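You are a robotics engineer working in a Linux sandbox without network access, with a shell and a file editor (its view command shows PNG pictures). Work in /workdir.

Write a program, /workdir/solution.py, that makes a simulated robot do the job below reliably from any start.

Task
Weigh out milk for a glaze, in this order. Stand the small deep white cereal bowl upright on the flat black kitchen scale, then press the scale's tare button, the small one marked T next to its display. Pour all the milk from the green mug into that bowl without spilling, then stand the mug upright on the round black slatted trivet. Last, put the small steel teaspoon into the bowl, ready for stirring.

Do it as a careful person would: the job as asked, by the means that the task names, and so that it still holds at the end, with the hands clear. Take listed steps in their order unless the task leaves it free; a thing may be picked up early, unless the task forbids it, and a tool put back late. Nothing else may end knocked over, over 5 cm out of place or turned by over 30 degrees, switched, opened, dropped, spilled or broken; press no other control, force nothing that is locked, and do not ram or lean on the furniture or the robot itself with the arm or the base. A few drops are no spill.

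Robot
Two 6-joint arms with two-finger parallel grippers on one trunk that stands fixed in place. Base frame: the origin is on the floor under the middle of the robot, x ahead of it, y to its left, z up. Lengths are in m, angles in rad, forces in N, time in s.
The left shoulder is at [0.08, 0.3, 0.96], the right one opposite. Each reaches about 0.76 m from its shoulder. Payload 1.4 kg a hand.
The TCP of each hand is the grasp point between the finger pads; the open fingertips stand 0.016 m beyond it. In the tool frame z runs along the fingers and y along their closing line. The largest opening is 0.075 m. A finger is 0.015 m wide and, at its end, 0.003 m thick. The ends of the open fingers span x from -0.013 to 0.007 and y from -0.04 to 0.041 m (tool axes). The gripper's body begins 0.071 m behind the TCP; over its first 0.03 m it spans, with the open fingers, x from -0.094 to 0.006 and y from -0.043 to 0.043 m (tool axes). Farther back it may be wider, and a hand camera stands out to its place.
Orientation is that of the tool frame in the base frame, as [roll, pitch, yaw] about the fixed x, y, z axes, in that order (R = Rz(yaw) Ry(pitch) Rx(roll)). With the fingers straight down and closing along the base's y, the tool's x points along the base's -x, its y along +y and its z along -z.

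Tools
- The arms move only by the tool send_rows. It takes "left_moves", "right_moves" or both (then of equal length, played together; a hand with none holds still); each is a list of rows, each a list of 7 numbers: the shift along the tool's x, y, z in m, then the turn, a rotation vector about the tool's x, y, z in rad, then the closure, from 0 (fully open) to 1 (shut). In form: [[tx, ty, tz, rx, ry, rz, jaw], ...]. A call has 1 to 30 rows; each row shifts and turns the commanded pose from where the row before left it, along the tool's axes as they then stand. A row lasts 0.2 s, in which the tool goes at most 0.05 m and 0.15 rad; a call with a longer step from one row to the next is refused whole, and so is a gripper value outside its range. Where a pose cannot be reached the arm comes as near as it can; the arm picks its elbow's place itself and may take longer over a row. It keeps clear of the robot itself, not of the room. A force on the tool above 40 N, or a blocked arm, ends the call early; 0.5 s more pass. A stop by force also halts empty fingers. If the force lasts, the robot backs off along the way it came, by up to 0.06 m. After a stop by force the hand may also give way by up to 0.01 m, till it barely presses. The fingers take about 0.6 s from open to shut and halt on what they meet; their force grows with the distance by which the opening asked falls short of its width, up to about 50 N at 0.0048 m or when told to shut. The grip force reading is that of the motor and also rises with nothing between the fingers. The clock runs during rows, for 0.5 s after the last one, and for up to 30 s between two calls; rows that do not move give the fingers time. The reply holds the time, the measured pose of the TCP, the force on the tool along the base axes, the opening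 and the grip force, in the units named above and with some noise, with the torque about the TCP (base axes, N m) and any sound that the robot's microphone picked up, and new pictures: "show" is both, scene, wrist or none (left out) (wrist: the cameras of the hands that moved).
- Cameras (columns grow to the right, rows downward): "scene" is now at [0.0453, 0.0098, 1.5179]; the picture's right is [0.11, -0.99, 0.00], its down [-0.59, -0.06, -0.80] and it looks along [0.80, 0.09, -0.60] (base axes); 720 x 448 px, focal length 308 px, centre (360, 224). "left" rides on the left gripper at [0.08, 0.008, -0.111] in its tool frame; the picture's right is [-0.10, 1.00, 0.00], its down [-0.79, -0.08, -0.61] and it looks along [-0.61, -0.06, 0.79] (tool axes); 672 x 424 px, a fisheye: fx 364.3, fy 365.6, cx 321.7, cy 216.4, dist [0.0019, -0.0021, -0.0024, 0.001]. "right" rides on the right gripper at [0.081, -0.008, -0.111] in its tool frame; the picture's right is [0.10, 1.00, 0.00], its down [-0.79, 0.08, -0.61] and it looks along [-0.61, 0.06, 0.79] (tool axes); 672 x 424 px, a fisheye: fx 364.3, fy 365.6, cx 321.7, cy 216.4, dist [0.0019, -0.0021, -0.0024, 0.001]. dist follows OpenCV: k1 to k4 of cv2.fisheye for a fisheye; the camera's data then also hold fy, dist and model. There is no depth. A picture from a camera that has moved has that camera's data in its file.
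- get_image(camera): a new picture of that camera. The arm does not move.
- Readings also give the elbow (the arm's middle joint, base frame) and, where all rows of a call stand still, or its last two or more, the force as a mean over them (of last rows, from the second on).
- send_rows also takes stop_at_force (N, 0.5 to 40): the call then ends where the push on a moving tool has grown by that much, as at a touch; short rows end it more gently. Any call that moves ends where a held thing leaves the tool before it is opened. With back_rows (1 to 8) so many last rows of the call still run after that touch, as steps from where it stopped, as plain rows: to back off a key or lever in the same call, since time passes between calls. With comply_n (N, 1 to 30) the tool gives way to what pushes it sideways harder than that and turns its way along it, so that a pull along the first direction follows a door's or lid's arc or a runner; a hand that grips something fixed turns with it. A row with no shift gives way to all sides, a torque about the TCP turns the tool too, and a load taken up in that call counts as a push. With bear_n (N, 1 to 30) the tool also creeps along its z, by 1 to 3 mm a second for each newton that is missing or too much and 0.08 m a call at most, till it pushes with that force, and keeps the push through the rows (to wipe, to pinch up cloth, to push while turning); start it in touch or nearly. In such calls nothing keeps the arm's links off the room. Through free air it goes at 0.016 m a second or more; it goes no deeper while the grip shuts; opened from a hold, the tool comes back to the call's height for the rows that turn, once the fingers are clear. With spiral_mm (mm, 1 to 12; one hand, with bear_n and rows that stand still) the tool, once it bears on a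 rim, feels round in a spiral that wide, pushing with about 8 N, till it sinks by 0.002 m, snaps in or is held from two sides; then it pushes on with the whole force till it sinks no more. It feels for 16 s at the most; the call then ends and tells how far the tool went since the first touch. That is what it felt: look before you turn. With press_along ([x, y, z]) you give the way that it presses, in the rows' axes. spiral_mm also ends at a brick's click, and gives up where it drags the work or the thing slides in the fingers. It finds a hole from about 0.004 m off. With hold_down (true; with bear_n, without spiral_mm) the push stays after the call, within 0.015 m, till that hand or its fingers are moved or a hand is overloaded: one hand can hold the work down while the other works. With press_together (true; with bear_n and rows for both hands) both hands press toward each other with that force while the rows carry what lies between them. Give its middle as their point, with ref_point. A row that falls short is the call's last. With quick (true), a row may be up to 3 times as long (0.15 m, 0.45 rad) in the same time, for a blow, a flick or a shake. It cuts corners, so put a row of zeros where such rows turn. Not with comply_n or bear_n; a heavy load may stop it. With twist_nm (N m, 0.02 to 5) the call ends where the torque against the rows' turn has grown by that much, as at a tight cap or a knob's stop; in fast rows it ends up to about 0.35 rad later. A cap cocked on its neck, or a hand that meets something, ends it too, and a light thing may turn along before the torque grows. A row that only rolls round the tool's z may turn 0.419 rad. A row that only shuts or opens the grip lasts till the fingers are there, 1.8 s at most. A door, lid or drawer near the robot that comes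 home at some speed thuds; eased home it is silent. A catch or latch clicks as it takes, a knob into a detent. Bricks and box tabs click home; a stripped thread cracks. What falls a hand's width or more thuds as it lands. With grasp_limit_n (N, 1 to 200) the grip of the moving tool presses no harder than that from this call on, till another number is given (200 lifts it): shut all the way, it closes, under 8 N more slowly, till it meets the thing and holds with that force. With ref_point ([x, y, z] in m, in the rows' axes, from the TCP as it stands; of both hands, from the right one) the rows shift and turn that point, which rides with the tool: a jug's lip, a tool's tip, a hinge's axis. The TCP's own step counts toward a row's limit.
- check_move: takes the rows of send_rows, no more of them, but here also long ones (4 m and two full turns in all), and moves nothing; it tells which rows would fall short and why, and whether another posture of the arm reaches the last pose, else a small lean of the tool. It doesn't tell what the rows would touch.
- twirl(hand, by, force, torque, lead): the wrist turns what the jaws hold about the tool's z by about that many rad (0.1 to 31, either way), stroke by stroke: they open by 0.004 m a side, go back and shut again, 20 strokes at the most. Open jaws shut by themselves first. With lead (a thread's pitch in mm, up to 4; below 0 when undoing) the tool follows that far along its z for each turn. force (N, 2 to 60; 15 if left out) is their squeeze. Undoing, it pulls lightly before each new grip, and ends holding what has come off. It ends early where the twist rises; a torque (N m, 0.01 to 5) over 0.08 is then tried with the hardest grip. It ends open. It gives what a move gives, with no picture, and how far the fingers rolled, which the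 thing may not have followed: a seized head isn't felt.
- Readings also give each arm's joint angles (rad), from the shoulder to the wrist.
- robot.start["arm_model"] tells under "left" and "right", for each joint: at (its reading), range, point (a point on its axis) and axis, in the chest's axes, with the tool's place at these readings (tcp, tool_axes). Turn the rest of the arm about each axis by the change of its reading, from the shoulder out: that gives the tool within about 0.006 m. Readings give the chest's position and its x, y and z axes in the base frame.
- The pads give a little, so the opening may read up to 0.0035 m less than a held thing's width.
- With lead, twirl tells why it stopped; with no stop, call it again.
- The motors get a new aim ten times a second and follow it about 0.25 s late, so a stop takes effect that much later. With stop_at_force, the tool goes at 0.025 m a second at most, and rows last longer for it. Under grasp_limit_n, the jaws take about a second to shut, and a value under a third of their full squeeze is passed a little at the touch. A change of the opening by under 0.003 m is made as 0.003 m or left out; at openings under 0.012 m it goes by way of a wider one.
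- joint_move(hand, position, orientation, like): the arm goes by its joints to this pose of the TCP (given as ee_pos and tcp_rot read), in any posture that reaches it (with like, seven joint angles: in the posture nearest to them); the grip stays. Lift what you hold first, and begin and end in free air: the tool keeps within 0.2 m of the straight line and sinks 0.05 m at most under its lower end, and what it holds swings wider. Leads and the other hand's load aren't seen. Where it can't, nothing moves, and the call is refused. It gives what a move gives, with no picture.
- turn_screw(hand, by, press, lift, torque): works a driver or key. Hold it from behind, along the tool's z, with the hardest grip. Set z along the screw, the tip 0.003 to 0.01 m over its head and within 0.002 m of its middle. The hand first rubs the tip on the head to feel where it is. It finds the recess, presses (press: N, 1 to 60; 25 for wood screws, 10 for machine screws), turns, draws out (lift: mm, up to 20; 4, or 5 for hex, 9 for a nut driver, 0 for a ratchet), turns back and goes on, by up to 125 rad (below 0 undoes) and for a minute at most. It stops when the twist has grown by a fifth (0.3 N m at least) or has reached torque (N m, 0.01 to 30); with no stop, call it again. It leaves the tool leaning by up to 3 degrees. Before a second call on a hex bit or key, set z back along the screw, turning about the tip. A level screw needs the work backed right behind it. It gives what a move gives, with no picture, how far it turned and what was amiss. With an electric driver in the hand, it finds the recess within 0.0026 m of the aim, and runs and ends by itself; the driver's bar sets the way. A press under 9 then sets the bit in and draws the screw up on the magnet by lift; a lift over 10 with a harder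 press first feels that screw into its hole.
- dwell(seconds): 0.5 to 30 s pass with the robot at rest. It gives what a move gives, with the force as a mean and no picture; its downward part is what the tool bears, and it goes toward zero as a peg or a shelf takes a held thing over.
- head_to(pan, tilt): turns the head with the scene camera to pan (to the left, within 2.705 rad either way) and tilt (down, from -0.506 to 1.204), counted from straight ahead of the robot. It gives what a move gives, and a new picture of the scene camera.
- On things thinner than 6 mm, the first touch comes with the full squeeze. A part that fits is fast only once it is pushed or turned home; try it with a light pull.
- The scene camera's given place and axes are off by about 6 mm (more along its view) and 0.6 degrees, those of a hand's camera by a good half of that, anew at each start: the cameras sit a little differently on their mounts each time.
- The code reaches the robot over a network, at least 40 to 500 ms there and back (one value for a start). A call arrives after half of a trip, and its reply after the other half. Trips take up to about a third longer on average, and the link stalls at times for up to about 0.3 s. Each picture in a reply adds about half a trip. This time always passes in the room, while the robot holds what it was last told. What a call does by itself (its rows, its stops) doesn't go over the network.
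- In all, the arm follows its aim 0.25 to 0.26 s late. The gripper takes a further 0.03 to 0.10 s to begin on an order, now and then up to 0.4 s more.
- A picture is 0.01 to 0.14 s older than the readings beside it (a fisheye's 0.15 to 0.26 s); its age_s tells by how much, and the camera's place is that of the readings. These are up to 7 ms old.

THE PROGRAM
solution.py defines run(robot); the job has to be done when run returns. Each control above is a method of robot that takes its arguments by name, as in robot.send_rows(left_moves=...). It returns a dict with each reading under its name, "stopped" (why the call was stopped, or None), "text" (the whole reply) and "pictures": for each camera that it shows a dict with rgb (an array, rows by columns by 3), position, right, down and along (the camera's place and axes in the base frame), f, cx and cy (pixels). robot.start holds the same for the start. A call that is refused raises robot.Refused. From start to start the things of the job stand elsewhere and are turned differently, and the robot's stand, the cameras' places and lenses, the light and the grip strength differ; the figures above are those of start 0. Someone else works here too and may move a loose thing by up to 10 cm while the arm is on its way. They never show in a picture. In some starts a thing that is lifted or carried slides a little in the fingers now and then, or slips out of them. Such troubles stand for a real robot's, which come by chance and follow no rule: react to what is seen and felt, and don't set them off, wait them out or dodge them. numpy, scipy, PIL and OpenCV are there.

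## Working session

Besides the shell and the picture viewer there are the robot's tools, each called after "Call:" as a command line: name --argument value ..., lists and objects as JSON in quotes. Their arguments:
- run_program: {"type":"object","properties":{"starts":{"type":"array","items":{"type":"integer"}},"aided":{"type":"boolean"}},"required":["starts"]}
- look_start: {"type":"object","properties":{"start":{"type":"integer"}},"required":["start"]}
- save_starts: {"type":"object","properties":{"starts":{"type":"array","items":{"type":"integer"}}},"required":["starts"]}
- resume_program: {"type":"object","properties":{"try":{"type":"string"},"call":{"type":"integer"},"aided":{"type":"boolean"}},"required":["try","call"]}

Start 0 reads:
t: 0.0
left_ee_pos: [0.3986, 0.2993, 0.8832]
left_tcp_rot: [3.138, 0.005, 3.132]
left_wrist_force: [-0.3, 0.0, 0.4]
left_moment: [-0.01, 0.0, 0.04]
left_opening: 0.075
left_finger_force: 0.0
left_joint angles: [0.003, 0.469, 0.0, 1.628, 1.038, 1.574, -0.005]
left_elbow: [0.2001, 0.299, 1.1949]
right_ee_pos: [0.3979, -0.3006, 0.8841]
right_tcp_rot: [3.136, 0.002, 3.141]
right_wrist_force: [-0.4, 0.1, 0.5]
right_moment: [-0.01, -0.03, 0.01]
right_opening: 0.075
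right_finger_force: 0.0
right_joint angles: [-0.003, 0.468, 0.0, 1.628, 1.042, 1.566, -0.003]
right_elbow: [0.1989, -0.3, 1.196]
chest position: [-0.0, 0.0001, 0.96]
chest axes: [[1.0, 0.0, 0.0], [0.0, 1.0, 0.0], [0.0, 0.0, 1.0]]
head pan, tilt: [0.106, 0.639]
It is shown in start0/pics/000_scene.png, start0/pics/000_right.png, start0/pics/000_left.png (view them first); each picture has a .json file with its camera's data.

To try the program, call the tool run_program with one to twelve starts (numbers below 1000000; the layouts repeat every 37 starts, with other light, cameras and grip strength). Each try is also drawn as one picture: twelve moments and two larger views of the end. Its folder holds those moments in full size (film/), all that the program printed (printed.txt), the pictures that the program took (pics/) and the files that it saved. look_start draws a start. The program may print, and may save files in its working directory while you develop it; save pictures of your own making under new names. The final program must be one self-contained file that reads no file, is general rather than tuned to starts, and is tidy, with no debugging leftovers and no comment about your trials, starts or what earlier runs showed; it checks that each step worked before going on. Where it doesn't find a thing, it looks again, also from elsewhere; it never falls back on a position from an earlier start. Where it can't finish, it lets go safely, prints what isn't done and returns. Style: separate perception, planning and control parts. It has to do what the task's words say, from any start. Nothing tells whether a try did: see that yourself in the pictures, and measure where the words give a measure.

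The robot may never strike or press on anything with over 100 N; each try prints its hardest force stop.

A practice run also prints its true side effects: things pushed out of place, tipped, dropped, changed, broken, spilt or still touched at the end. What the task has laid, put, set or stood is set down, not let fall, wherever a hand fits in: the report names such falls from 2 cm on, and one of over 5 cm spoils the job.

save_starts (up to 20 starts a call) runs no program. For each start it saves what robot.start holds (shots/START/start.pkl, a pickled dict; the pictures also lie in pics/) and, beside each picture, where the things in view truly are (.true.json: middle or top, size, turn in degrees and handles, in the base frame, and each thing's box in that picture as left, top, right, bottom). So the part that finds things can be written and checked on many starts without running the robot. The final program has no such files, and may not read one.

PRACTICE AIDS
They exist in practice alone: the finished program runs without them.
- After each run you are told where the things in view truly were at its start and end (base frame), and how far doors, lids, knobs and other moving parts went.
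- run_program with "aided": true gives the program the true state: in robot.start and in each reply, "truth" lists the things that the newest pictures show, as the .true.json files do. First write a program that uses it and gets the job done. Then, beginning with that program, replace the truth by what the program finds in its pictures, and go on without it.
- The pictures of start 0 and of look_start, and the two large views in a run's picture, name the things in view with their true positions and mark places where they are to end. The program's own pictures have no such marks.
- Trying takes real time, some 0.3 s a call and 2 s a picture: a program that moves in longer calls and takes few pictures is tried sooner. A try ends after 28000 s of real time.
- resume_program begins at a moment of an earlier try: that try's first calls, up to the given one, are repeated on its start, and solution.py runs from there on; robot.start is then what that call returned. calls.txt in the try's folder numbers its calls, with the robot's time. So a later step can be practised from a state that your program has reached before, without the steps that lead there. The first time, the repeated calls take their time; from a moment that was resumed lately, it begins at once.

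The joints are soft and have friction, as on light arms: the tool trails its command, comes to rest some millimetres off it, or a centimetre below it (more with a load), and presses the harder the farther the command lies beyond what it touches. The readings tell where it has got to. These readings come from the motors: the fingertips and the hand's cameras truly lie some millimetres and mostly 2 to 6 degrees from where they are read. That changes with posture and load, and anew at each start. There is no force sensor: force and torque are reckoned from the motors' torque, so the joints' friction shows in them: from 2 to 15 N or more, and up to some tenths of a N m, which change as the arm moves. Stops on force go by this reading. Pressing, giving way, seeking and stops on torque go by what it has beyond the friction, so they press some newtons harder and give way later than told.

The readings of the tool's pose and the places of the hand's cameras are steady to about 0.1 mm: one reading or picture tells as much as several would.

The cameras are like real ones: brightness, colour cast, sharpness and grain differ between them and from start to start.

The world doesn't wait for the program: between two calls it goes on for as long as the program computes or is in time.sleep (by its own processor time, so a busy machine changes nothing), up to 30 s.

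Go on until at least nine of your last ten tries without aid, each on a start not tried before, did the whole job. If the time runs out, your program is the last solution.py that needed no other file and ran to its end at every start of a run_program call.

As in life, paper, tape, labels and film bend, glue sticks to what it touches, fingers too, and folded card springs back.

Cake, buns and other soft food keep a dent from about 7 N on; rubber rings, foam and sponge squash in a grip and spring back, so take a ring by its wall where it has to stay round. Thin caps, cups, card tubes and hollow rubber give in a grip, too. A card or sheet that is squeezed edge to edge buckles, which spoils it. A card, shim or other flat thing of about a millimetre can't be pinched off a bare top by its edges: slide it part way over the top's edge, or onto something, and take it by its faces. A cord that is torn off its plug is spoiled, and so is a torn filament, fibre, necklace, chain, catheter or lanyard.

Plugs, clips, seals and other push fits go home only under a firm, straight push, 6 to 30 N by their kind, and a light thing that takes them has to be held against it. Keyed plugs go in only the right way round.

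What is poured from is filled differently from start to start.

```bash
cd /workdir; ls -laR . | head -50; nproc; free -g; python3 -c "import sys,numpy,scipy,cv2,PIL;print(sys.version,numpy.__version__,scipy.__version__,cv2.__version__)"; pip list 2>/dev/null
```

```text
.:
total 16
drwxr-xr-x  4 agent agent 4096 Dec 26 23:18 .
drwxr-xr-x 22 root  root  4096 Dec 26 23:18 ..
drwxr-xr-x  2 agent agent 4096 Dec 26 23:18 pics
drwxr-xr-x  3 agent agent 4096 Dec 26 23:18 start0

./pics:
total 8
drwxr-xr-x 2 agent agent 4096 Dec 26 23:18 .
drwxr-xr-x 4 agent agent 4096 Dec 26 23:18 ..

./start0:
total 12
drwxr-xr-x 3 agent agent 4096 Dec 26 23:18 .
drwxr-xr-x 4 agent agent 4096 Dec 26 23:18 ..
drwxr-xr-x 2 agent agent 4096 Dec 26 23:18 pics

./start0/pics:
total 1128
drwxr-xr-x 2 agent agent   4096 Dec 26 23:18 .
drwxr-xr-x 3 agent agent   4096 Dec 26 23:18 ..
-rw-r--r-- 1 agent agent    272 Jan  1  1970 000_left.json
-rw-r--r-- 1 agent agent 301833 Jan  1  1970 000_left.png
-rw-r--r-- 1 agent agent    274 Jan  1  1970 000_right.json
-rw-r--r-- 1 agent agent 362968 Jan  1  1970 000_right.png
-rw-r--r-- 1 agent agent    197 Jan  1  1970 000_scene.json
-rw-r--r-- 1 agent agent 464496 Jan  1  1970 000_scene.png
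2
               total        used        free      shared  buff/cache   available
Mem:               3           0           3           0           0           3
Swap:              0           0           0
3.13.15 (main, Aug  5 2026, 12:25:43) [GCC 15.3.0] 2.3.5 1.16.1 4.12.0
```

View /workdir/start0/pics/000_scene.png

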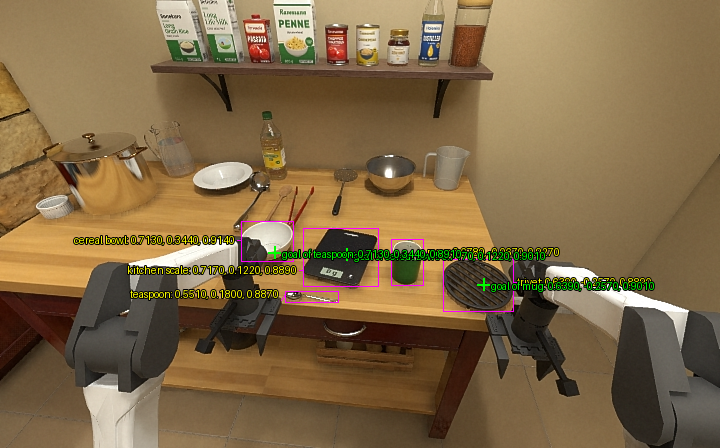

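View /workdir/start0/pics/000_left.png

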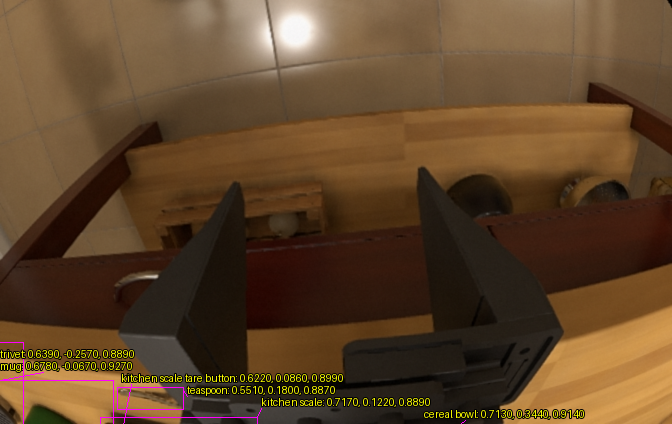

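View /workdir/start0/pics/000_right.png

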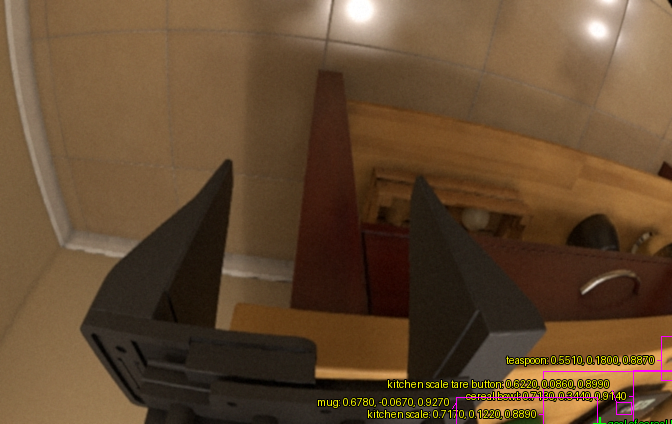

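Call:
save_starts --starts '[0,1,2,3,4,5,6,7,8,9,10,11,12,13,14,15,16,17,18,19]'

```text
shots/0: start.pkl, pics/000_scene.true.json, pics/000_right.true.json, pics/000_left.true.json
shots/1: start.pkl, pics/000_scene.true.json, pics/000_right.true.json, pics/000_left.true.json
shots/2: start.pkl, pics/000_scene.true.json, pics/000_right.true.json, pics/000_left.true.json
shots/3: start.pkl, pics/000_scene.true.json, pics/000_right.true.json, pics/000_left.true.json
shots/4: start.pkl, pics/000_scene.true.json, pics/000_right.true.json, pics/000_left.true.json
shots/5: start.pkl, pics/000_scene.true.json, pics/000_right.true.json, pics/000_left.true.json
shots/6: start.pkl, pics/000_scene.true.json, pics/000_right.true.json, pics/000_left.true.json
shots/7: start.pkl, pics/000_scene.true.json, pics/000_right.true.json, pics/000_left.true.json
shots/8: start.pkl, pics/000_scene.true.json, pics/000_right.true.json, pics/000_left.true.json
shots/9: start.pkl, pics/000_scene.true.json, pics/000_right.true.json, pics/000_left.true.json
shots/10: start.pkl, pics/000_scene.true.json, pics/000_right.true.json, pics/000_left.true.json
shots/11: start.pkl, pics/000_scene.true.json, pics/000_right.true.json, pics/000_left.true.json
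shots/12: start.pkl, pics/000_scene.true.json, pics/000_right.true.json, pics/000_left.true.json
shots/13: start.pkl, pics/000_scene.true.json, pics/000_right.true.json, pics/000_left.true.json
shots/14: start.pkl, pics/000_scene.true.json, pics/000_right.true.json, pics/000_left.true.json
shots/15: start.pkl, pics/000_scene.true.json, pics/000_right.true.json, pics/000_left.true.json
shots/16: start.pkl, pics/000_scene.true.json, pics/000_right.true.json, pics/000_left.true.json
shots/17: start.pkl, pics/000_scene.true.json, pics/000_right.true.json, pics/000_left.true.json
shots/18: start.pkl, pics/000_scene.true.json, pics/000_right.true.json, pics/000_left.true.json
shots/19: start.pkl, pics/000_scene.true.json, pics/000_right.true.json, pics/000_left.true.json
```

```bash
cd /workdir; cat start0/pics/*.json; ls -R shots | head -40
```

```text
{"position": [0.318, 0.3068, 0.9942], "right": [0.1062, 0.9944, 0.003], "down": [0.7835, -0.0855, 0.6156], "along": [0.6123, -0.063, -0.7881], "f": 364.3, "cx": 321.7, "cy": 216.4, "fy": 365.6, "dist": [0.0019, -0.0021, -0.0024, 0.001], "model": "fisheye", "age_s": 0.245}{"position": [0.3169, -0.309, 0.9945], "right": [-0.0976, 0.9953, 0.0042], "down": [0.7854, 0.0744, 0.6145], "along": [0.6112, 0.0633, -0.7889], "f": 364.3, "cx": 321.7, "cy": 216.4, "fy": 365.6, "dist": [0.0019, -0.0021, -0.0024, 0.001], "model": "fisheye", "age_s": 0.208}{"position": [0.0453, 0.0098, 1.5179], "right": [0.1069, -0.9943, 0.0], "down": [-0.5931, -0.0638, -0.8026], "along": [0.798, 0.0858, -0.5965], "f": 307.6, "cx": 360.0, "cy": 224.0, "age_s": 0.021}shots:
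0
1
10
11
12
13
14
15
16
17
18
19
2
3
4
5
6
7
8
9

shots/0:
pics
start.pkl

shots/0/pics:
000_left.json
000_left.png
000_left.true.json
000_right.json
000_right.png
000_right.true.json
000_scene.json
000_scene.png
000_scene.true.json

shots/1:
pics
start.pkl
```

```bash
cd /workdir; cat shots/0/pics/000_scene.true.json; echo; python3 -c "
import pickle
d=pickle.load(open('shots/0/start.pkl','rb'))
for k,v in d.items():
    if k=='pictures':
        for c,p in v.items(): print(c,{a:(b if a!='rgb' else b.shape) for a,b in p.items()})
    else: print(k,':',v)
"
```

```text
{"time_s": 0.0, "things": [{"name": "cereal bowl", "centre": [0.713, 0.344, 0.914], "size": [0.15, 0.148, 0.068], "yaw": -99.0, "tilt": 0, "foot_top_z": [0.88, 0.948], "box": [241, 221, 293, 261]}, {"name": "kitchen scale", "centre": [0.717, 0.122, 0.889], "size": [0.17, 0.22, 0.018], "yaw": -102.0, "tilt": 0, "foot_top_z": [0.88, 0.898], "box": [303, 228, 378, 286]}, {"name": "kitchen scale tare button", "centre": [0.622, 0.086, 0.899], "handles": [[0.622, 0.086, 0.901]], "moves": "slides", "axis": [0.0, 0.0, -1.0], "now": -0.0, "shut_open": [0.0, 0.002]}, {"name": "mug", "centre": [0.678, -0.067, 0.927], "size": [0.116, 0.078, 0.095], "yaw": -10.0, "tilt": 0, "foot_top_z": [0.88, 0.975], "handles": [[0.73, -0.076, 0.935]], "box": [391, 239, 423, 285]}, {"name": "trivet", "centre": [0.639, -0.257, 0.889], "size": [0.18, 0.18, 0.018], "yaw": 43.0, "tilt": 0, "foot_top_z": [0.88, 0.898], "box": [443, 259, 513, 311]}, {"name": "teaspoon", "centre": [0.551, 0.18, 0.887], "size": [0.14, 0.029, 0.014], "yaw": 90.0, "tilt": 0, "foot_top_z": [0.88, 0.894], "handles": [[0.551, 0.161, 0.887]], "box": [285, 291, 338, 302]}]}
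stopped : None
text : t: 0.0
left_ee_pos: [0.3986, 0.2993, 0.8832]
left_tcp_rot: [3.138, 0.005, 3.132]
left_wrist_force: [-0.3, 0.0, 0.4]
left_moment: [-0.01, 0.0, 0.04]
left_opening: 0.075
left_finger_force: 0.0
left_joint angles: [0.003, 0.469, 0.0, 1.628, 1.038, 1.574, -0.005]
left_elbow: [0.2001, 0.299, 1.1949]
right_ee_pos: [0.3979, -0.3006, 0.8841]
right_tcp_rot: [3.136, 0.002, 3.141]
right_wrist_force: [-0.4, 0.1, 0.5]
right_moment: [-0.01, -0.03, 0.01]
right_opening: 0.075
right_finger_force: 0.0
right_joint angles: [-0.003, 0.468, 0.0, 1.628, 1.042, 1.566, -0.003]
right_elbow: [0.1989, -0.3, 1.196]
chest position: [-0.0, 0.0001, 0.96]
chest axes: [[1.0, 0.0, 0.0], [0.0, 1.0, 0.0], [0.0, 0.0, 1.0]]
head pan, tilt: [0.106, 0.639]
t : 0.0
left_ee_pos : [0.3986, 0.2993, 0.8832]
left_tcp_rot : [3.138, 0.005, 3.132]
left_wrist_force : [-0.3, 0.0, 0.4]
left_moment : [-0.01, 0.0, 0.04]
left_opening : 0.075
left_finger_force : 0.0
left_joint angles : [0.003, 0.469, 0.0, 1.628, 1.038, 1.574, -0.005]
left_elbow : [0.2001, 0.299, 1.1949]
right_ee_pos : [0.3979, -0.3006, 0.8841]
right_tcp_rot : [3.136, 0.002, 3.141]
right_wrist_force : [-0.4, 0.1, 0.5]
right_moment : [-0.01, -0.03, 0.01]
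right_opening : 0.075
right_finger_force : 0.0
right_joint angles : [-0.003, 0.468, 0.0, 1.628, 1.042, 1.566, -0.003]
right_elbow : [0.1989, -0.3, 1.196]
chest position : [-0.0, 0.0001, 0.96]
chest axes : [[1.0, 0.0, 0.0], [0.0, 1.0, 0.0], [0.0, 0.0, 1.0]]
head pan, tilt : [0.106, 0.639]
scene {'position': array([0.0453, 0.0098, 1.5179]), 'right': array([ 0.1069, -0.9943,  0.    ]), 'down': array([-0.5931, -0.0638, -0.8026]), 'along': array([ 0.798 ,  0.0858, -0.5965]), 'f': 307.6, 'cx': 360.0, 'cy': 224.0, 'age_s': 0.021, 'rgb': (448, 720, 3)}
right {'position': array([ 0.3169, -0.309 ,  0.9945]), 'right': array([-0.0976,  0.9953,  0.0042]), 'down': array([0.7854, 0.0744, 0.6145]), 'along': array([ 0.6112,  0.0633, -0.7889]), 'f': 364.3, 'cx': 321.7, 'cy': 216.4, 'fy': 365.6, 'dist': array([ 0.0019, -0.0021, -0.0024,  0.001 ]), 'model': 'fisheye', 'age_s': 0.208, 'rgb': (424, 672, 3)}
left {'position': array([0.318 , 0.3068, 0.9942]), 'right': array([0.1062, 0.9944, 0.003 ]), 'down': array([ 0.7835, -0.0855,  0.6156]), 'along': array([ 0.6123, -0.063 , -0.7881]), 'f': 364.3, 'cx': 321.7, 'cy': 216.4, 'fy': 365.6, 'dist': array([ 0.0019, -0.0021, -0.0024,  0.001 ]), 'model': 'fisheye', 'age_s': 0.245, 'rgb': (424, 672, 3)}
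arm_model : {'left': {'at': [0.00419, 0.47002, 0.0, 1.62874, 1.03812, 1.57411, -0.00436], 'range': [[-2.58309, 3.01942], [-1.53589, 2.05949], [0.0, 0.0], [0.03491, 3.05433], [-1.53589, 1.53589], [0.03491, 3.10669], [-2.05949, 2.05949]], 'point': [[0.06, 0.3, -0.0409], [0.08, 0.2999, 0.0], [0.08, 0.2999, 0.0], [0.1995, 0.2994, 0.2354], [0.4414, 0.2984, 0.1638], [0.4813, 0.2982, 0.09], [0.4419, 0.2985, 0.0545]], 'axis': [[0.0, 0.0, -1.0], [0.0042, 1.0, 0.0], [0.0, 0.0, 0.0], [0.0042, 1.0, 0.0], [0.0042, 1.0, 0.0], [1.0, -0.0042, 0.0048], [-0.0048, -0.0033, 1.0]], 'slides': [False, False, False, False, False, False, False], 'tcp': [0.3986, 0.2993, -0.0767], 'tool_axes': [[-1.0, 0.0087, -0.0048], [0.0086, 1.0, 0.0034], [0.0048, 0.0033, -1.0]]}, 'right': {'at': [-0.00349, 0.46845, 0.0, 1.62822, 1.04249, 1.56556, -0.00419], 'range': [[-2.58309, 3.01942], [-1.53589, 2.05949], [0.0, 0.0], [0.03491, 3.05433], [-1.53589, 1.53589], [0.03491, 3.10669], [-2.05949, 2.05949]], 'point': [[0.06, -0.3, -0.0409], [0.08, -0.3, 0.0], [0.08, -0.3, 0.0], [0.1992, -0.3005, 0.2356], [0.4412, -0.3013, 0.1645], [0.4809, -0.3015, 0.0906], [0.4415, -0.3011, 0.0552]], 'axis': [[0.0, 0.0, 1.0], [0.0035, 1.0, 0.0], [0.0, 0.0, 0.0], [0.0035, 1.0, 0.0], [0.0035, 1.0, 0.0], [-1.0, 0.0035, -0.0025], [0.0025, 0.0053, -1.0]], 'slides': [False, False, False, False, False, False, False], 'tcp': [0.3978, -0.3005, -0.0759], 'tool_axes': [[-1.0, -0.0007, -0.0025], [-0.0007, 1.0, 0.0053], [0.0025, 0.0053, -1.0]]}}
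```

Call:
save_starts --starts '[20,21,22,23,24,25,26,27,28,29,30,31,32,33,34,35,36,37,38,39]'

```text
shots/20: start.pkl, pics/000_scene.true.json, pics/000_right.true.json, pics/000_left.true.json
shots/21: start.pkl, pics/000_scene.true.json, pics/000_right.true.json, pics/000_left.true.json
shots/22: start.pkl, pics/000_scene.true.json, pics/000_right.true.json, pics/000_left.true.json
shots/23: start.pkl, pics/000_scene.true.json, pics/000_right.true.json, pics/000_left.true.json
shots/24: start.pkl, pics/000_scene.true.json, pics/000_right.true.json, pics/000_left.true.json
shots/25: start.pkl, pics/000_scene.true.json, pics/000_right.true.json, pics/000_left.true.json
shots/26: start.pkl, pics/000_scene.true.json, pics/000_right.true.json, pics/000_left.true.json
shots/27: start.pkl, pics/000_scene.true.json, pics/000_right.true.json, pics/000_left.true.json
shots/28: start.pkl, pics/000_scene.true.json, pics/000_right.true.json, pics/000_left.true.json
shots/29: start.pkl, pics/000_scene.true.json, pics/000_right.true.json, pics/000_left.true.json
shots/30: start.pkl, pics/000_scene.true.json, pics/000_right.true.json, pics/000_left.true.json
shots/31: start.pkl, pics/000_scene.true.json, pics/000_right.true.json, pics/000_left.true.json
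shots/32: start.pkl, pics/000_scene.true.json, pics/000_right.true.json, pics/000_left.true.json
shots/33: start.pkl, pics/000_scene.true.json, pics/000_right.true.json, pics/000_left.true.json
shots/34: start.pkl, pics/000_scene.true.json, pics/000_right.true.json, pics/000_left.true.json
shots/35: start.pkl, pics/000_scene.true.json, pics/000_right.true.json, pics/000_left.true.json
shots/36: start.pkl, pics/000_scene.true.json, pics/000_right.true.json, pics/000_left.true.json
shots/37: start.pkl, pics/000_scene.true.json, pics/000_right.true.json, pics/000_left.true.json
shots/38: start.pkl, pics/000_scene.true.json, pics/000_right.true.json, pics/000_left.true.json
shots/39: start.pkl, pics/000_scene.true.json, pics/000_right.true.json, pics/000_left.true.json
```

```bash
cd /workdir; mkdir -p dev; cat > dev/tab.py <<'E'
import json,pickle,sys,os
for s in sorted(map(int,os.listdir('shots'))):
    t=json.load(open(f'shots/{s}/pics/000_scene.true.json'))['things']
    d=pickle.load(open(f'shots/{s}/start.pkl','rb'))
    T={x['name']:x for x in t}
    o=f'{s:2d} '
    for n in ['cereal bowl','kitchen scale','mug','trivet','teaspoon']:
        if n in T:
            x=T[n]; o+=f"|{n[:3]} {x['centre'][0]:.2f},{x['centre'][1]:5.2f} y{x['yaw']:5.0f} "+'x'.join(f'{v*1000:.0f}' for v in x['size'])
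        else: o+=f'|{n[:3]} ---'
    o+=f" z{T['kitchen scale']['foot_top_z'][0]} ee{d['left_ee_pos']} sh{d['chest position'][2]} head{d['head pan, tilt']}"
    print(o, [n for n in T if n not in ['cereal bowl','kitchen scale','mug','trivet','teaspoon','kitchen scale tare button']])
E
python3 dev/tab.py
cat > dev/mont.py <<'E'
import sys,cv2,numpy as np
def mont(files,out,cols=2,scale=1,crop=None):
    ims=[cv2.imread(f) for f in files]
    if crop: ims=[i[crop[1]:crop[3],crop[0]:crop[2]] for i in ims]
    ims=[cv2.resize(i,None,fx=scale,fy=scale,interpolation=cv2.INTER_CUBIC if scale>1 else cv2.INTER_AREA) for i in ims]
    h=max(i.shape[0] for i in ims);w=max(i.shape[1] for i in ims)
    rows=(len(ims)+cols-1)//cols
    M=np.zeros((rows*h,cols*w,3),np.uint8)
    for k,i in enumerate(ims):
        i=i.copy(); cv2.putText(i,'/'.join(files[k].split('/')[-3:]).replace('pics/','').replace('.png',''),(3,12),0,0.45,(0,255,255),1)
        M[k//cols*h:k//cols*h+i.shape[0],k%cols*w:k%cols*w+i.shape[1]]=i
    cv2.imwrite(out,M)
if __name__=='__main__':
    mont(sys.argv[4:],sys.argv[1],int(sys.argv[2]),float(sys.argv[3]))
E
python3 dev/mont.py /tmp/m1.png 3 0.9 shots/{1,2,3,4,5,6,7,8,9,10,11,12}/pics/000_scene.png
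```

```text
 0 |cer 0.71, 0.34 y  -99 150x148x68|kit 0.72, 0.12 y -102 170x220x18|mug 0.68,-0.07 y  -10 116x78x95|tri 0.64,-0.26 y   43 180x180x18|tea 0.55, 0.18 y   90 140x29x14 z0.88 ee[0.3986, 0.2993, 0.8832] sh0.96 head[0.106, 0.639] []
 1 |cer 0.68, 0.34 y   80 150x148x68|kit 0.70, 0.08 y  -96 170x220x18|mug 0.62,-0.08 y   15 116x78x95|tri 0.63,-0.27 y  173 180x180x18|tea 0.56, 0.26 y   99 140x29x14 z0.88 ee[0.3974, 0.2969, 0.8852] sh0.96 head[-0.176, 0.82] ['cutlery drawer']
 2 |cer 0.67, 0.33 y   -3 150x148x68|kit 0.68, 0.05 y  -90 170x220x18|mug 0.82,-0.16 y  -28 116x78x95|tri 0.61,-0.32 y  -13 180x180x18|tea 0.54, 0.13 y   90 140x29x14 z0.88 ee[0.3982, 0.3028, 0.8852] sh0.96 head[-0.171, 0.857] []
 3 |cer 0.69, 0.28 y  109 150x148x68|kit 0.61, 0.04 y  -90 170x220x18|mug 0.74,-0.18 y -113 116x78x95|tri 0.55,-0.28 y -180 180x180x18|tea 0.54, 0.24 y  -69 140x29x14 z0.88 ee[0.3955, 0.3002, 0.8884] sh0.96 head[-0.257, 0.937] ['cutlery drawer']
 4 |cer 0.62, 0.33 y -168 150x148x68|kit 0.68, 0.05 y  -90 170x220x18|mug 0.75,-0.16 y  -89 116x78x95|tri 0.58,-0.26 y  -78 180x180x18|tea 0.51, 0.06 y -109 140x29x14 z0.88 ee[0.2968, 0.5651, 0.8876] sh0.9598 head[-0.077, 0.733] []
 5 |cer 0.62, 0.39 y -124 150x148x68|kit 0.68, 0.12 y  -92 170x220x18|mug 0.74,-0.04 y  178 116x78x95|tri 0.58,-0.24 y   76 180x180x18|tea 0.52, 0.11 y  -77 140x29x14 z0.88 ee[0.2712, 0.5814, 0.8875] sh0.9602 head[0.066, 0.773] []
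 6 |cer 0.65, 0.39 y    4 150x148x68|kit 0.70, 0.15 y  -90 170x220x18|mug 0.68,-0.02 y  -74 116x78x95|tri 0.63,-0.22 y   71 180x180x18|tea 0.56, 0.22 y   95 140x29x14 z0.88 ee[0.2572, 0.5901, 0.8864] sh0.9601 head[-0.063, 0.693] []
 7 |cer 0.69, 0.35 y    6 150x148x68|kit 0.68, 0.14 y  -90 170x220x18|mug 0.64,-0.03 y -158 116x78x95|tri 0.71,-0.23 y -180 180x180x18|tea 0.52, 0.31 y -115 140x29x14 z0.88 ee[0.2668, 0.5904, 0.8848] sh0.9599 head[-0.016, 0.792] []
 8 |cer 0.70, 0.31 y  -14 150x148x68|kit 0.69, 0.10 y  -97 170x220x18|mug 0.74,-0.07 y    6 116x78x95|tri 0.57,-0.20 y  -90 180x180x18|tea 0.51, 0.20 y   90 140x29x14 z0.88 ee[0.394, 0.2987, 0.8871] sh0.9599 head[-0.161, 0.956] ['cutlery drawer']
 9 |cer 0.68, 0.40 y -169 150x148x68|kit 0.68, 0.13 y  -90 170x220x18|mug 0.71,-0.06 y  178 116x78x95|tri 0.57,-0.24 y -168 180x180x18|tea 0.54, 0.21 y   90 140x29x14 z0.88 ee[0.2664, 0.5918, 0.8865] sh0.96 head[-0.012, 0.649] []
10 |cer 0.57, 0.38 y   48 150x148x68|kit 0.64, 0.10 y  -90 170x220x18|mug 0.73,-0.15 y -153 116x78x95|tri 0.55,-0.22 y    3 180x180x18|tea 0.50, 0.18 y   90 140x29x14 z0.88 ee[0.2721, 0.5882, 0.8861] sh0.9601 head[0.321, 0.843] []
11 |cer 0.68, 0.37 y  -93 150x148x68|kit 0.68, 0.18 y  -90 170x220x18|mug 0.72, 0.02 y   87 116x78x95|tri 0.66,-0.15 y -175 180x180x18|tea 0.51, 0.31 y -108 140x29x14 z0.88 ee[0.2526, 0.6002, 0.8866] sh0.9602 head[0.01, 0.794] []
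12 |cer 0.70, 0.23 y -170 150x148x68|kit 0.68, 0.01 y  -90 170x220x18|mug 0.67,-0.14 y   14 116x78x95|tri 0.58,-0.31 y -179 180x180x18|tea 0.54, 0.20 y  -68 140x29x14 z0.88 ee[0.3993, 0.2996, 0.8849] sh0.9599 head[-0.127, 0.927] ['cutlery drawer']
13 |cer 0.65, 0.26 y  -93 150x148x68|kit 0.68, 0.06 y  -90 170x220x18|mug 0.55,-0.10 y   12 116x78x95|tri 0.60,-0.27 y    0 180x180x18|tea 0.53, 0.15 y   77 140x29x14 z0.88 ee[0.3964, 0.3, 0.8843] sh0.9601 head[0.106, 0.663] ['cutlery drawer']
14 |cer 0.63, 0.37 y  -12 150x148x68|kit 0.67, 0.14 y  -95 170x220x18|mug 0.73,-0.11 y   12 116x78x95|tri 0.55,-0.23 y    0 180x180x18|tea 0.49, 0.18 y   90 140x29x14 z0.88 ee[0.268, 0.5867, 0.8869] sh0.9601 head[0.051, 0.895] []
15 |cer 0.59, 0.37 y  -85 150x148x68|kit 0.67, 0.11 y -111 170x220x18|mug 0.71,-0.08 y    4 116x78x95|tri 0.60,-0.26 y   30 180x180x18|tea 0.49, 0.18 y   90 140x29x14 z0.88 ee[0.2651, 0.5861, 0.8897] sh0.9599 head[-0.01, 0.822] []
16 |cer 0.65, 0.35 y   -8 150x148x68|kit 0.70, 0.10 y -103 170x220x18|mug 0.74,-0.09 y    2 116x78x95|tri 0.56,-0.27 y  171 180x180x18|tea 0.51, 0.24 y  -72 140x29x14 z0.88 ee[0.2758, 0.5787, 0.8876] sh0.9601 head[0.138, 0.737] []
17 |cer 0.68, 0.40 y  -21 150x148x68|kit 0.68, 0.19 y  -90 170x220x18|mug 0.62, 0.03 y    1 116x78x95|tri 0.74,-0.15 y -131 180x180x18|tea 0.55, 0.40 y  -92 140x29x14 z0.88 ee[0.2418, 0.6051, 0.8827] sh0.9599 head[0.243, 0.559] []
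18 |cer 0.68, 0.31 y   83 150x148x68|kit 0.71, 0.10 y  -84 170x220x18|mug 0.75,-0.08 y   29 116x78x95|tri 0.62,-0.28 y  161 180x180x18|tea 0.55, 0.12 y   76 140x29x14 z0.88 ee[0.3971, 0.3004, 0.8851] sh0.9601 head[0.075, 0.908] ['cutlery drawer']
19 |cer 0.66, 0.36 y  -77 150x148x68|kit 0.68, 0.13 y  -90 170x220x18|mug 0.80,-0.07 y   92 116x78x95|tri 0.66,-0.26 y  165 180x180x18|tea 0.52, 0.24 y  -97 140x29x14 z0.88 ee[0.2748, 0.5815, 0.8878] sh0.9601 head[0.098, 0.763] []
20 |cer 0.66, 0.41 y -117 150x148x68|kit 0.68, 0.15 y  -90 170x220x18|mug 0.70, 0.01 y -178 116x78x95|tri 0.57,-0.22 y  119 180x180x18|tea 0.50, 0.24 y  -98 140x29x14 z0.88 ee[0.2553, 0.5955, 0.8812] sh0.96 head[0.021, 0.675] []
21 |cer 0.63, 0.45 y  102 150x148x68|kit 0.70, 0.15 y  -98 170x220x18|mug 0.72,-0.01 y    5 116x78x95|tri 0.69,-0.23 y   14 180x180x18|tea 0.55, 0.21 y   89 140x29x14 z0.88 ee[0.253, 0.5991, 0.886] sh0.96 head[0.286, 0.935] []
22 |cer 0.60, 0.35 y -114 150x148x68|kit 0.64, 0.05 y  -90 170x220x18|mug 0.67,-0.12 y   11 116x78x95|tri 0.63,-0.28 y  -90 180x180x18|tea 0.50, 0.13 y   90 140x29x14 z0.88 ee[0.2868, 0.574, 0.889] sh0.9599 head[0.037, 0.934] []
23 |cer 0.64, 0.36 y  138 150x148x68|kit 0.68, 0.12 y  -90 170x220x18|mug 0.67,-0.03 y   14 116x78x95|tri 0.60,-0.21 y    0 180x180x18|tea 0.50, 0.11 y   94 140x29x14 z0.88 ee[0.2705, 0.5817, 0.8867] sh0.9601 head[0.19, 0.92] []
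24 |cer 0.68, 0.28 y  -95 150x148x68|kit 0.68, 0.03 y  -90 170x220x18|mug 0.60,-0.14 y  174 116x78x95|tri 0.68,-0.36 y  104 180x180x18|tea 0.51, 0.12 y  -75 140x29x14 z0.88 ee[0.3975, 0.3003, 0.8853] sh0.96 head[-0.044, 0.696] []
25 |cer 0.70, 0.33 y -175 150x148x68|kit 0.68, 0.11 y  -90 170x220x18|mug 0.58,-0.05 y   99 116x78x95|tri 0.63,-0.23 y   88 180x180x18|tea 0.53, 0.15 y  -82 140x29x14 z0.88 ee[0.3978, 0.2977, 0.8845] sh0.9601 head[-0.103, 0.752] ['cutlery drawer']
26 |cer 0.62, 0.38 y   78 150x148x68|kit 0.65, 0.10 y  -90 170x220x18|mug 0.78,-0.14 y  -84 116x78x95|tri 0.56,-0.26 y  172 180x180x18|tea 0.51, 0.18 y   90 140x29x14 z0.88 ee[0.2755, 0.5853, 0.8864] sh0.96 head[-0.066, 0.698] []
27 |cer 0.62, 0.38 y  -33 150x148x68|kit 0.66, 0.13 y  -99 170x220x18|mug 0.71,-0.06 y  175 116x78x95|tri 0.61,-0.24 y   17 180x180x18|tea 0.49, 0.18 y   90 140x29x14 z0.88 ee[0.2656, 0.591, 0.884] sh0.9599 head[0.033, 0.916] []
28 |cer 0.63, 0.36 y   32 150x148x68|kit 0.70, 0.08 y  -86 170x220x18|mug 0.53,-0.08 y  165 116x78x95|tri 0.57,-0.27 y  -69 180x180x18|tea 0.55, 0.14 y   93 140x29x14 z0.88 ee[0.2778, 0.578, 0.8884] sh0.96 head[0.077, 0.853] []
29 |cer 0.67, 0.38 y -164 150x148x68|kit 0.70, 0.14 y  -89 170x220x18|mug 0.71,-0.06 y -176 116x78x95|tri 0.68,-0.25 y -101 180x180x18|tea 0.55, 0.18 y   90 140x29x14 z0.88 ee[0.2673, 0.5846, 0.8875] sh0.9598 head[0.237, 0.667] []
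30 |cer 0.67, 0.44 y  155 150x148x68|kit 0.71, 0.15 y  -84 170x220x18|mug 0.74,-0.03 y -123 116x78x95|tri 0.59,-0.25 y -126 180x180x18|tea 0.49, 0.21 y   86 140x29x14 z0.88 ee[0.2528, 0.5941, 0.8924] sh0.96 head[-0.058, 0.923] []
31 |cer 0.57, 0.38 y   14 150x148x68|kit 0.63, 0.10 y  -90 170x220x18|mug 0.70,-0.15 y  -95 116x78x95|tri 0.55,-0.23 y    0 180x180x18|tea 0.49, 0.18 y   90 140x29x14 z0.88 ee[0.272, 0.5879, 0.8885] sh0.96 head[0.164, 0.731] []
32 |cer 0.66, 0.40 y  -57 150x148x68|kit 0.71, 0.14 y  -82 170x220x18|mug 0.59,-0.05 y -104 116x78x95|tri 0.63,-0.27 y  -12 180x180x18|tea 0.56, 0.21 y  -87 140x29x14 z0.88 ee[0.2644, 0.5891, 0.8871] sh0.96 head[-0.065, 0.632] []
33 |cer 0.67, 0.40 y   95 150x148x68|kit 0.70, 0.10 y  -90 170x220x18|mug 0.65,-0.05 y    2 116x78x95|tri 0.66,-0.24 y   84 180x180x18|tea 0.56, 0.18 y   90 140x29x14 z0.88 ee[0.2685, 0.5864, 0.8868] sh0.9599 head[0.192, 0.552] []
34 |cer 0.69, 0.40 y  -69 150x148x68|kit 0.70, 0.10 y  -90 170x220x18|mug 0.81,-0.09 y   12 116x78x95|tri 0.61,-0.20 y   93 180x180x18|tea 0.56, 0.18 y   90 140x29x14 z0.88 ee[0.2693, 0.585, 0.8883] sh0.9599 head[-0.105, 0.6] []
35 |cer 0.70, 0.36 y  -94 150x148x68|kit 0.70, 0.14 y -107 170x220x18|mug 0.65,-0.04 y  180 116x78x95|tri 0.63,-0.22 y -163 180x180x18|tea 0.51, 0.27 y  -69 140x29x14 z0.88 ee[0.3976, 0.2969, 0.8849] sh0.96 head[-0.061, 0.728] ['cutlery drawer']
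36 |cer 0.74, 0.22 y  -15 150x148x68|kit 0.73,-0.01 y  -90 170x220x18|mug 0.82,-0.23 y   10 116x78x95|tri 0.65,-0.34 y    0 180x180x18|tea 0.61, 0.18 y  -93 140x29x14 z0.88 ee[0.3976, 0.2996, 0.8857] sh0.9599 head[-0.323, 0.906] []
37 |cer 0.71, 0.34 y  -99 150x148x68|kit 0.72, 0.12 y -102 170x220x18|mug 0.68,-0.07 y  -10 116x78x95|tri 0.64,-0.26 y   43 180x180x18|tea 0.55, 0.18 y   90 140x29x14 z0.88 ee[0.399, 0.3027, 0.8846] sh0.9601 head[0.054, 0.63] []
38 |cer 0.68, 0.34 y   80 150x148x68|kit 0.70, 0.08 y  -96 170x220x18|mug 0.62,-0.08 y   15 116x78x95|tri 0.63,-0.27 y  173 180x180x18|tea 0.56, 0.26 y   99 140x29x14 z0.88 ee[0.3976, 0.3013, 0.8853] sh0.96 head[-0.045, 0.78] ['cutlery drawer']
39 |cer 0.67, 0.33 y   -3 150x148x68|kit 0.68, 0.05 y  -90 170x220x18|mug 0.82,-0.16 y  -28 116x78x95|tri 0.61,-0.32 y  -13 180x180x18|tea 0.54, 0.13 y   90 140x29x14 z0.88 ee[0.3981, 0.2997, 0.885] sh0.96 head[-0.194, 0.67] []
```

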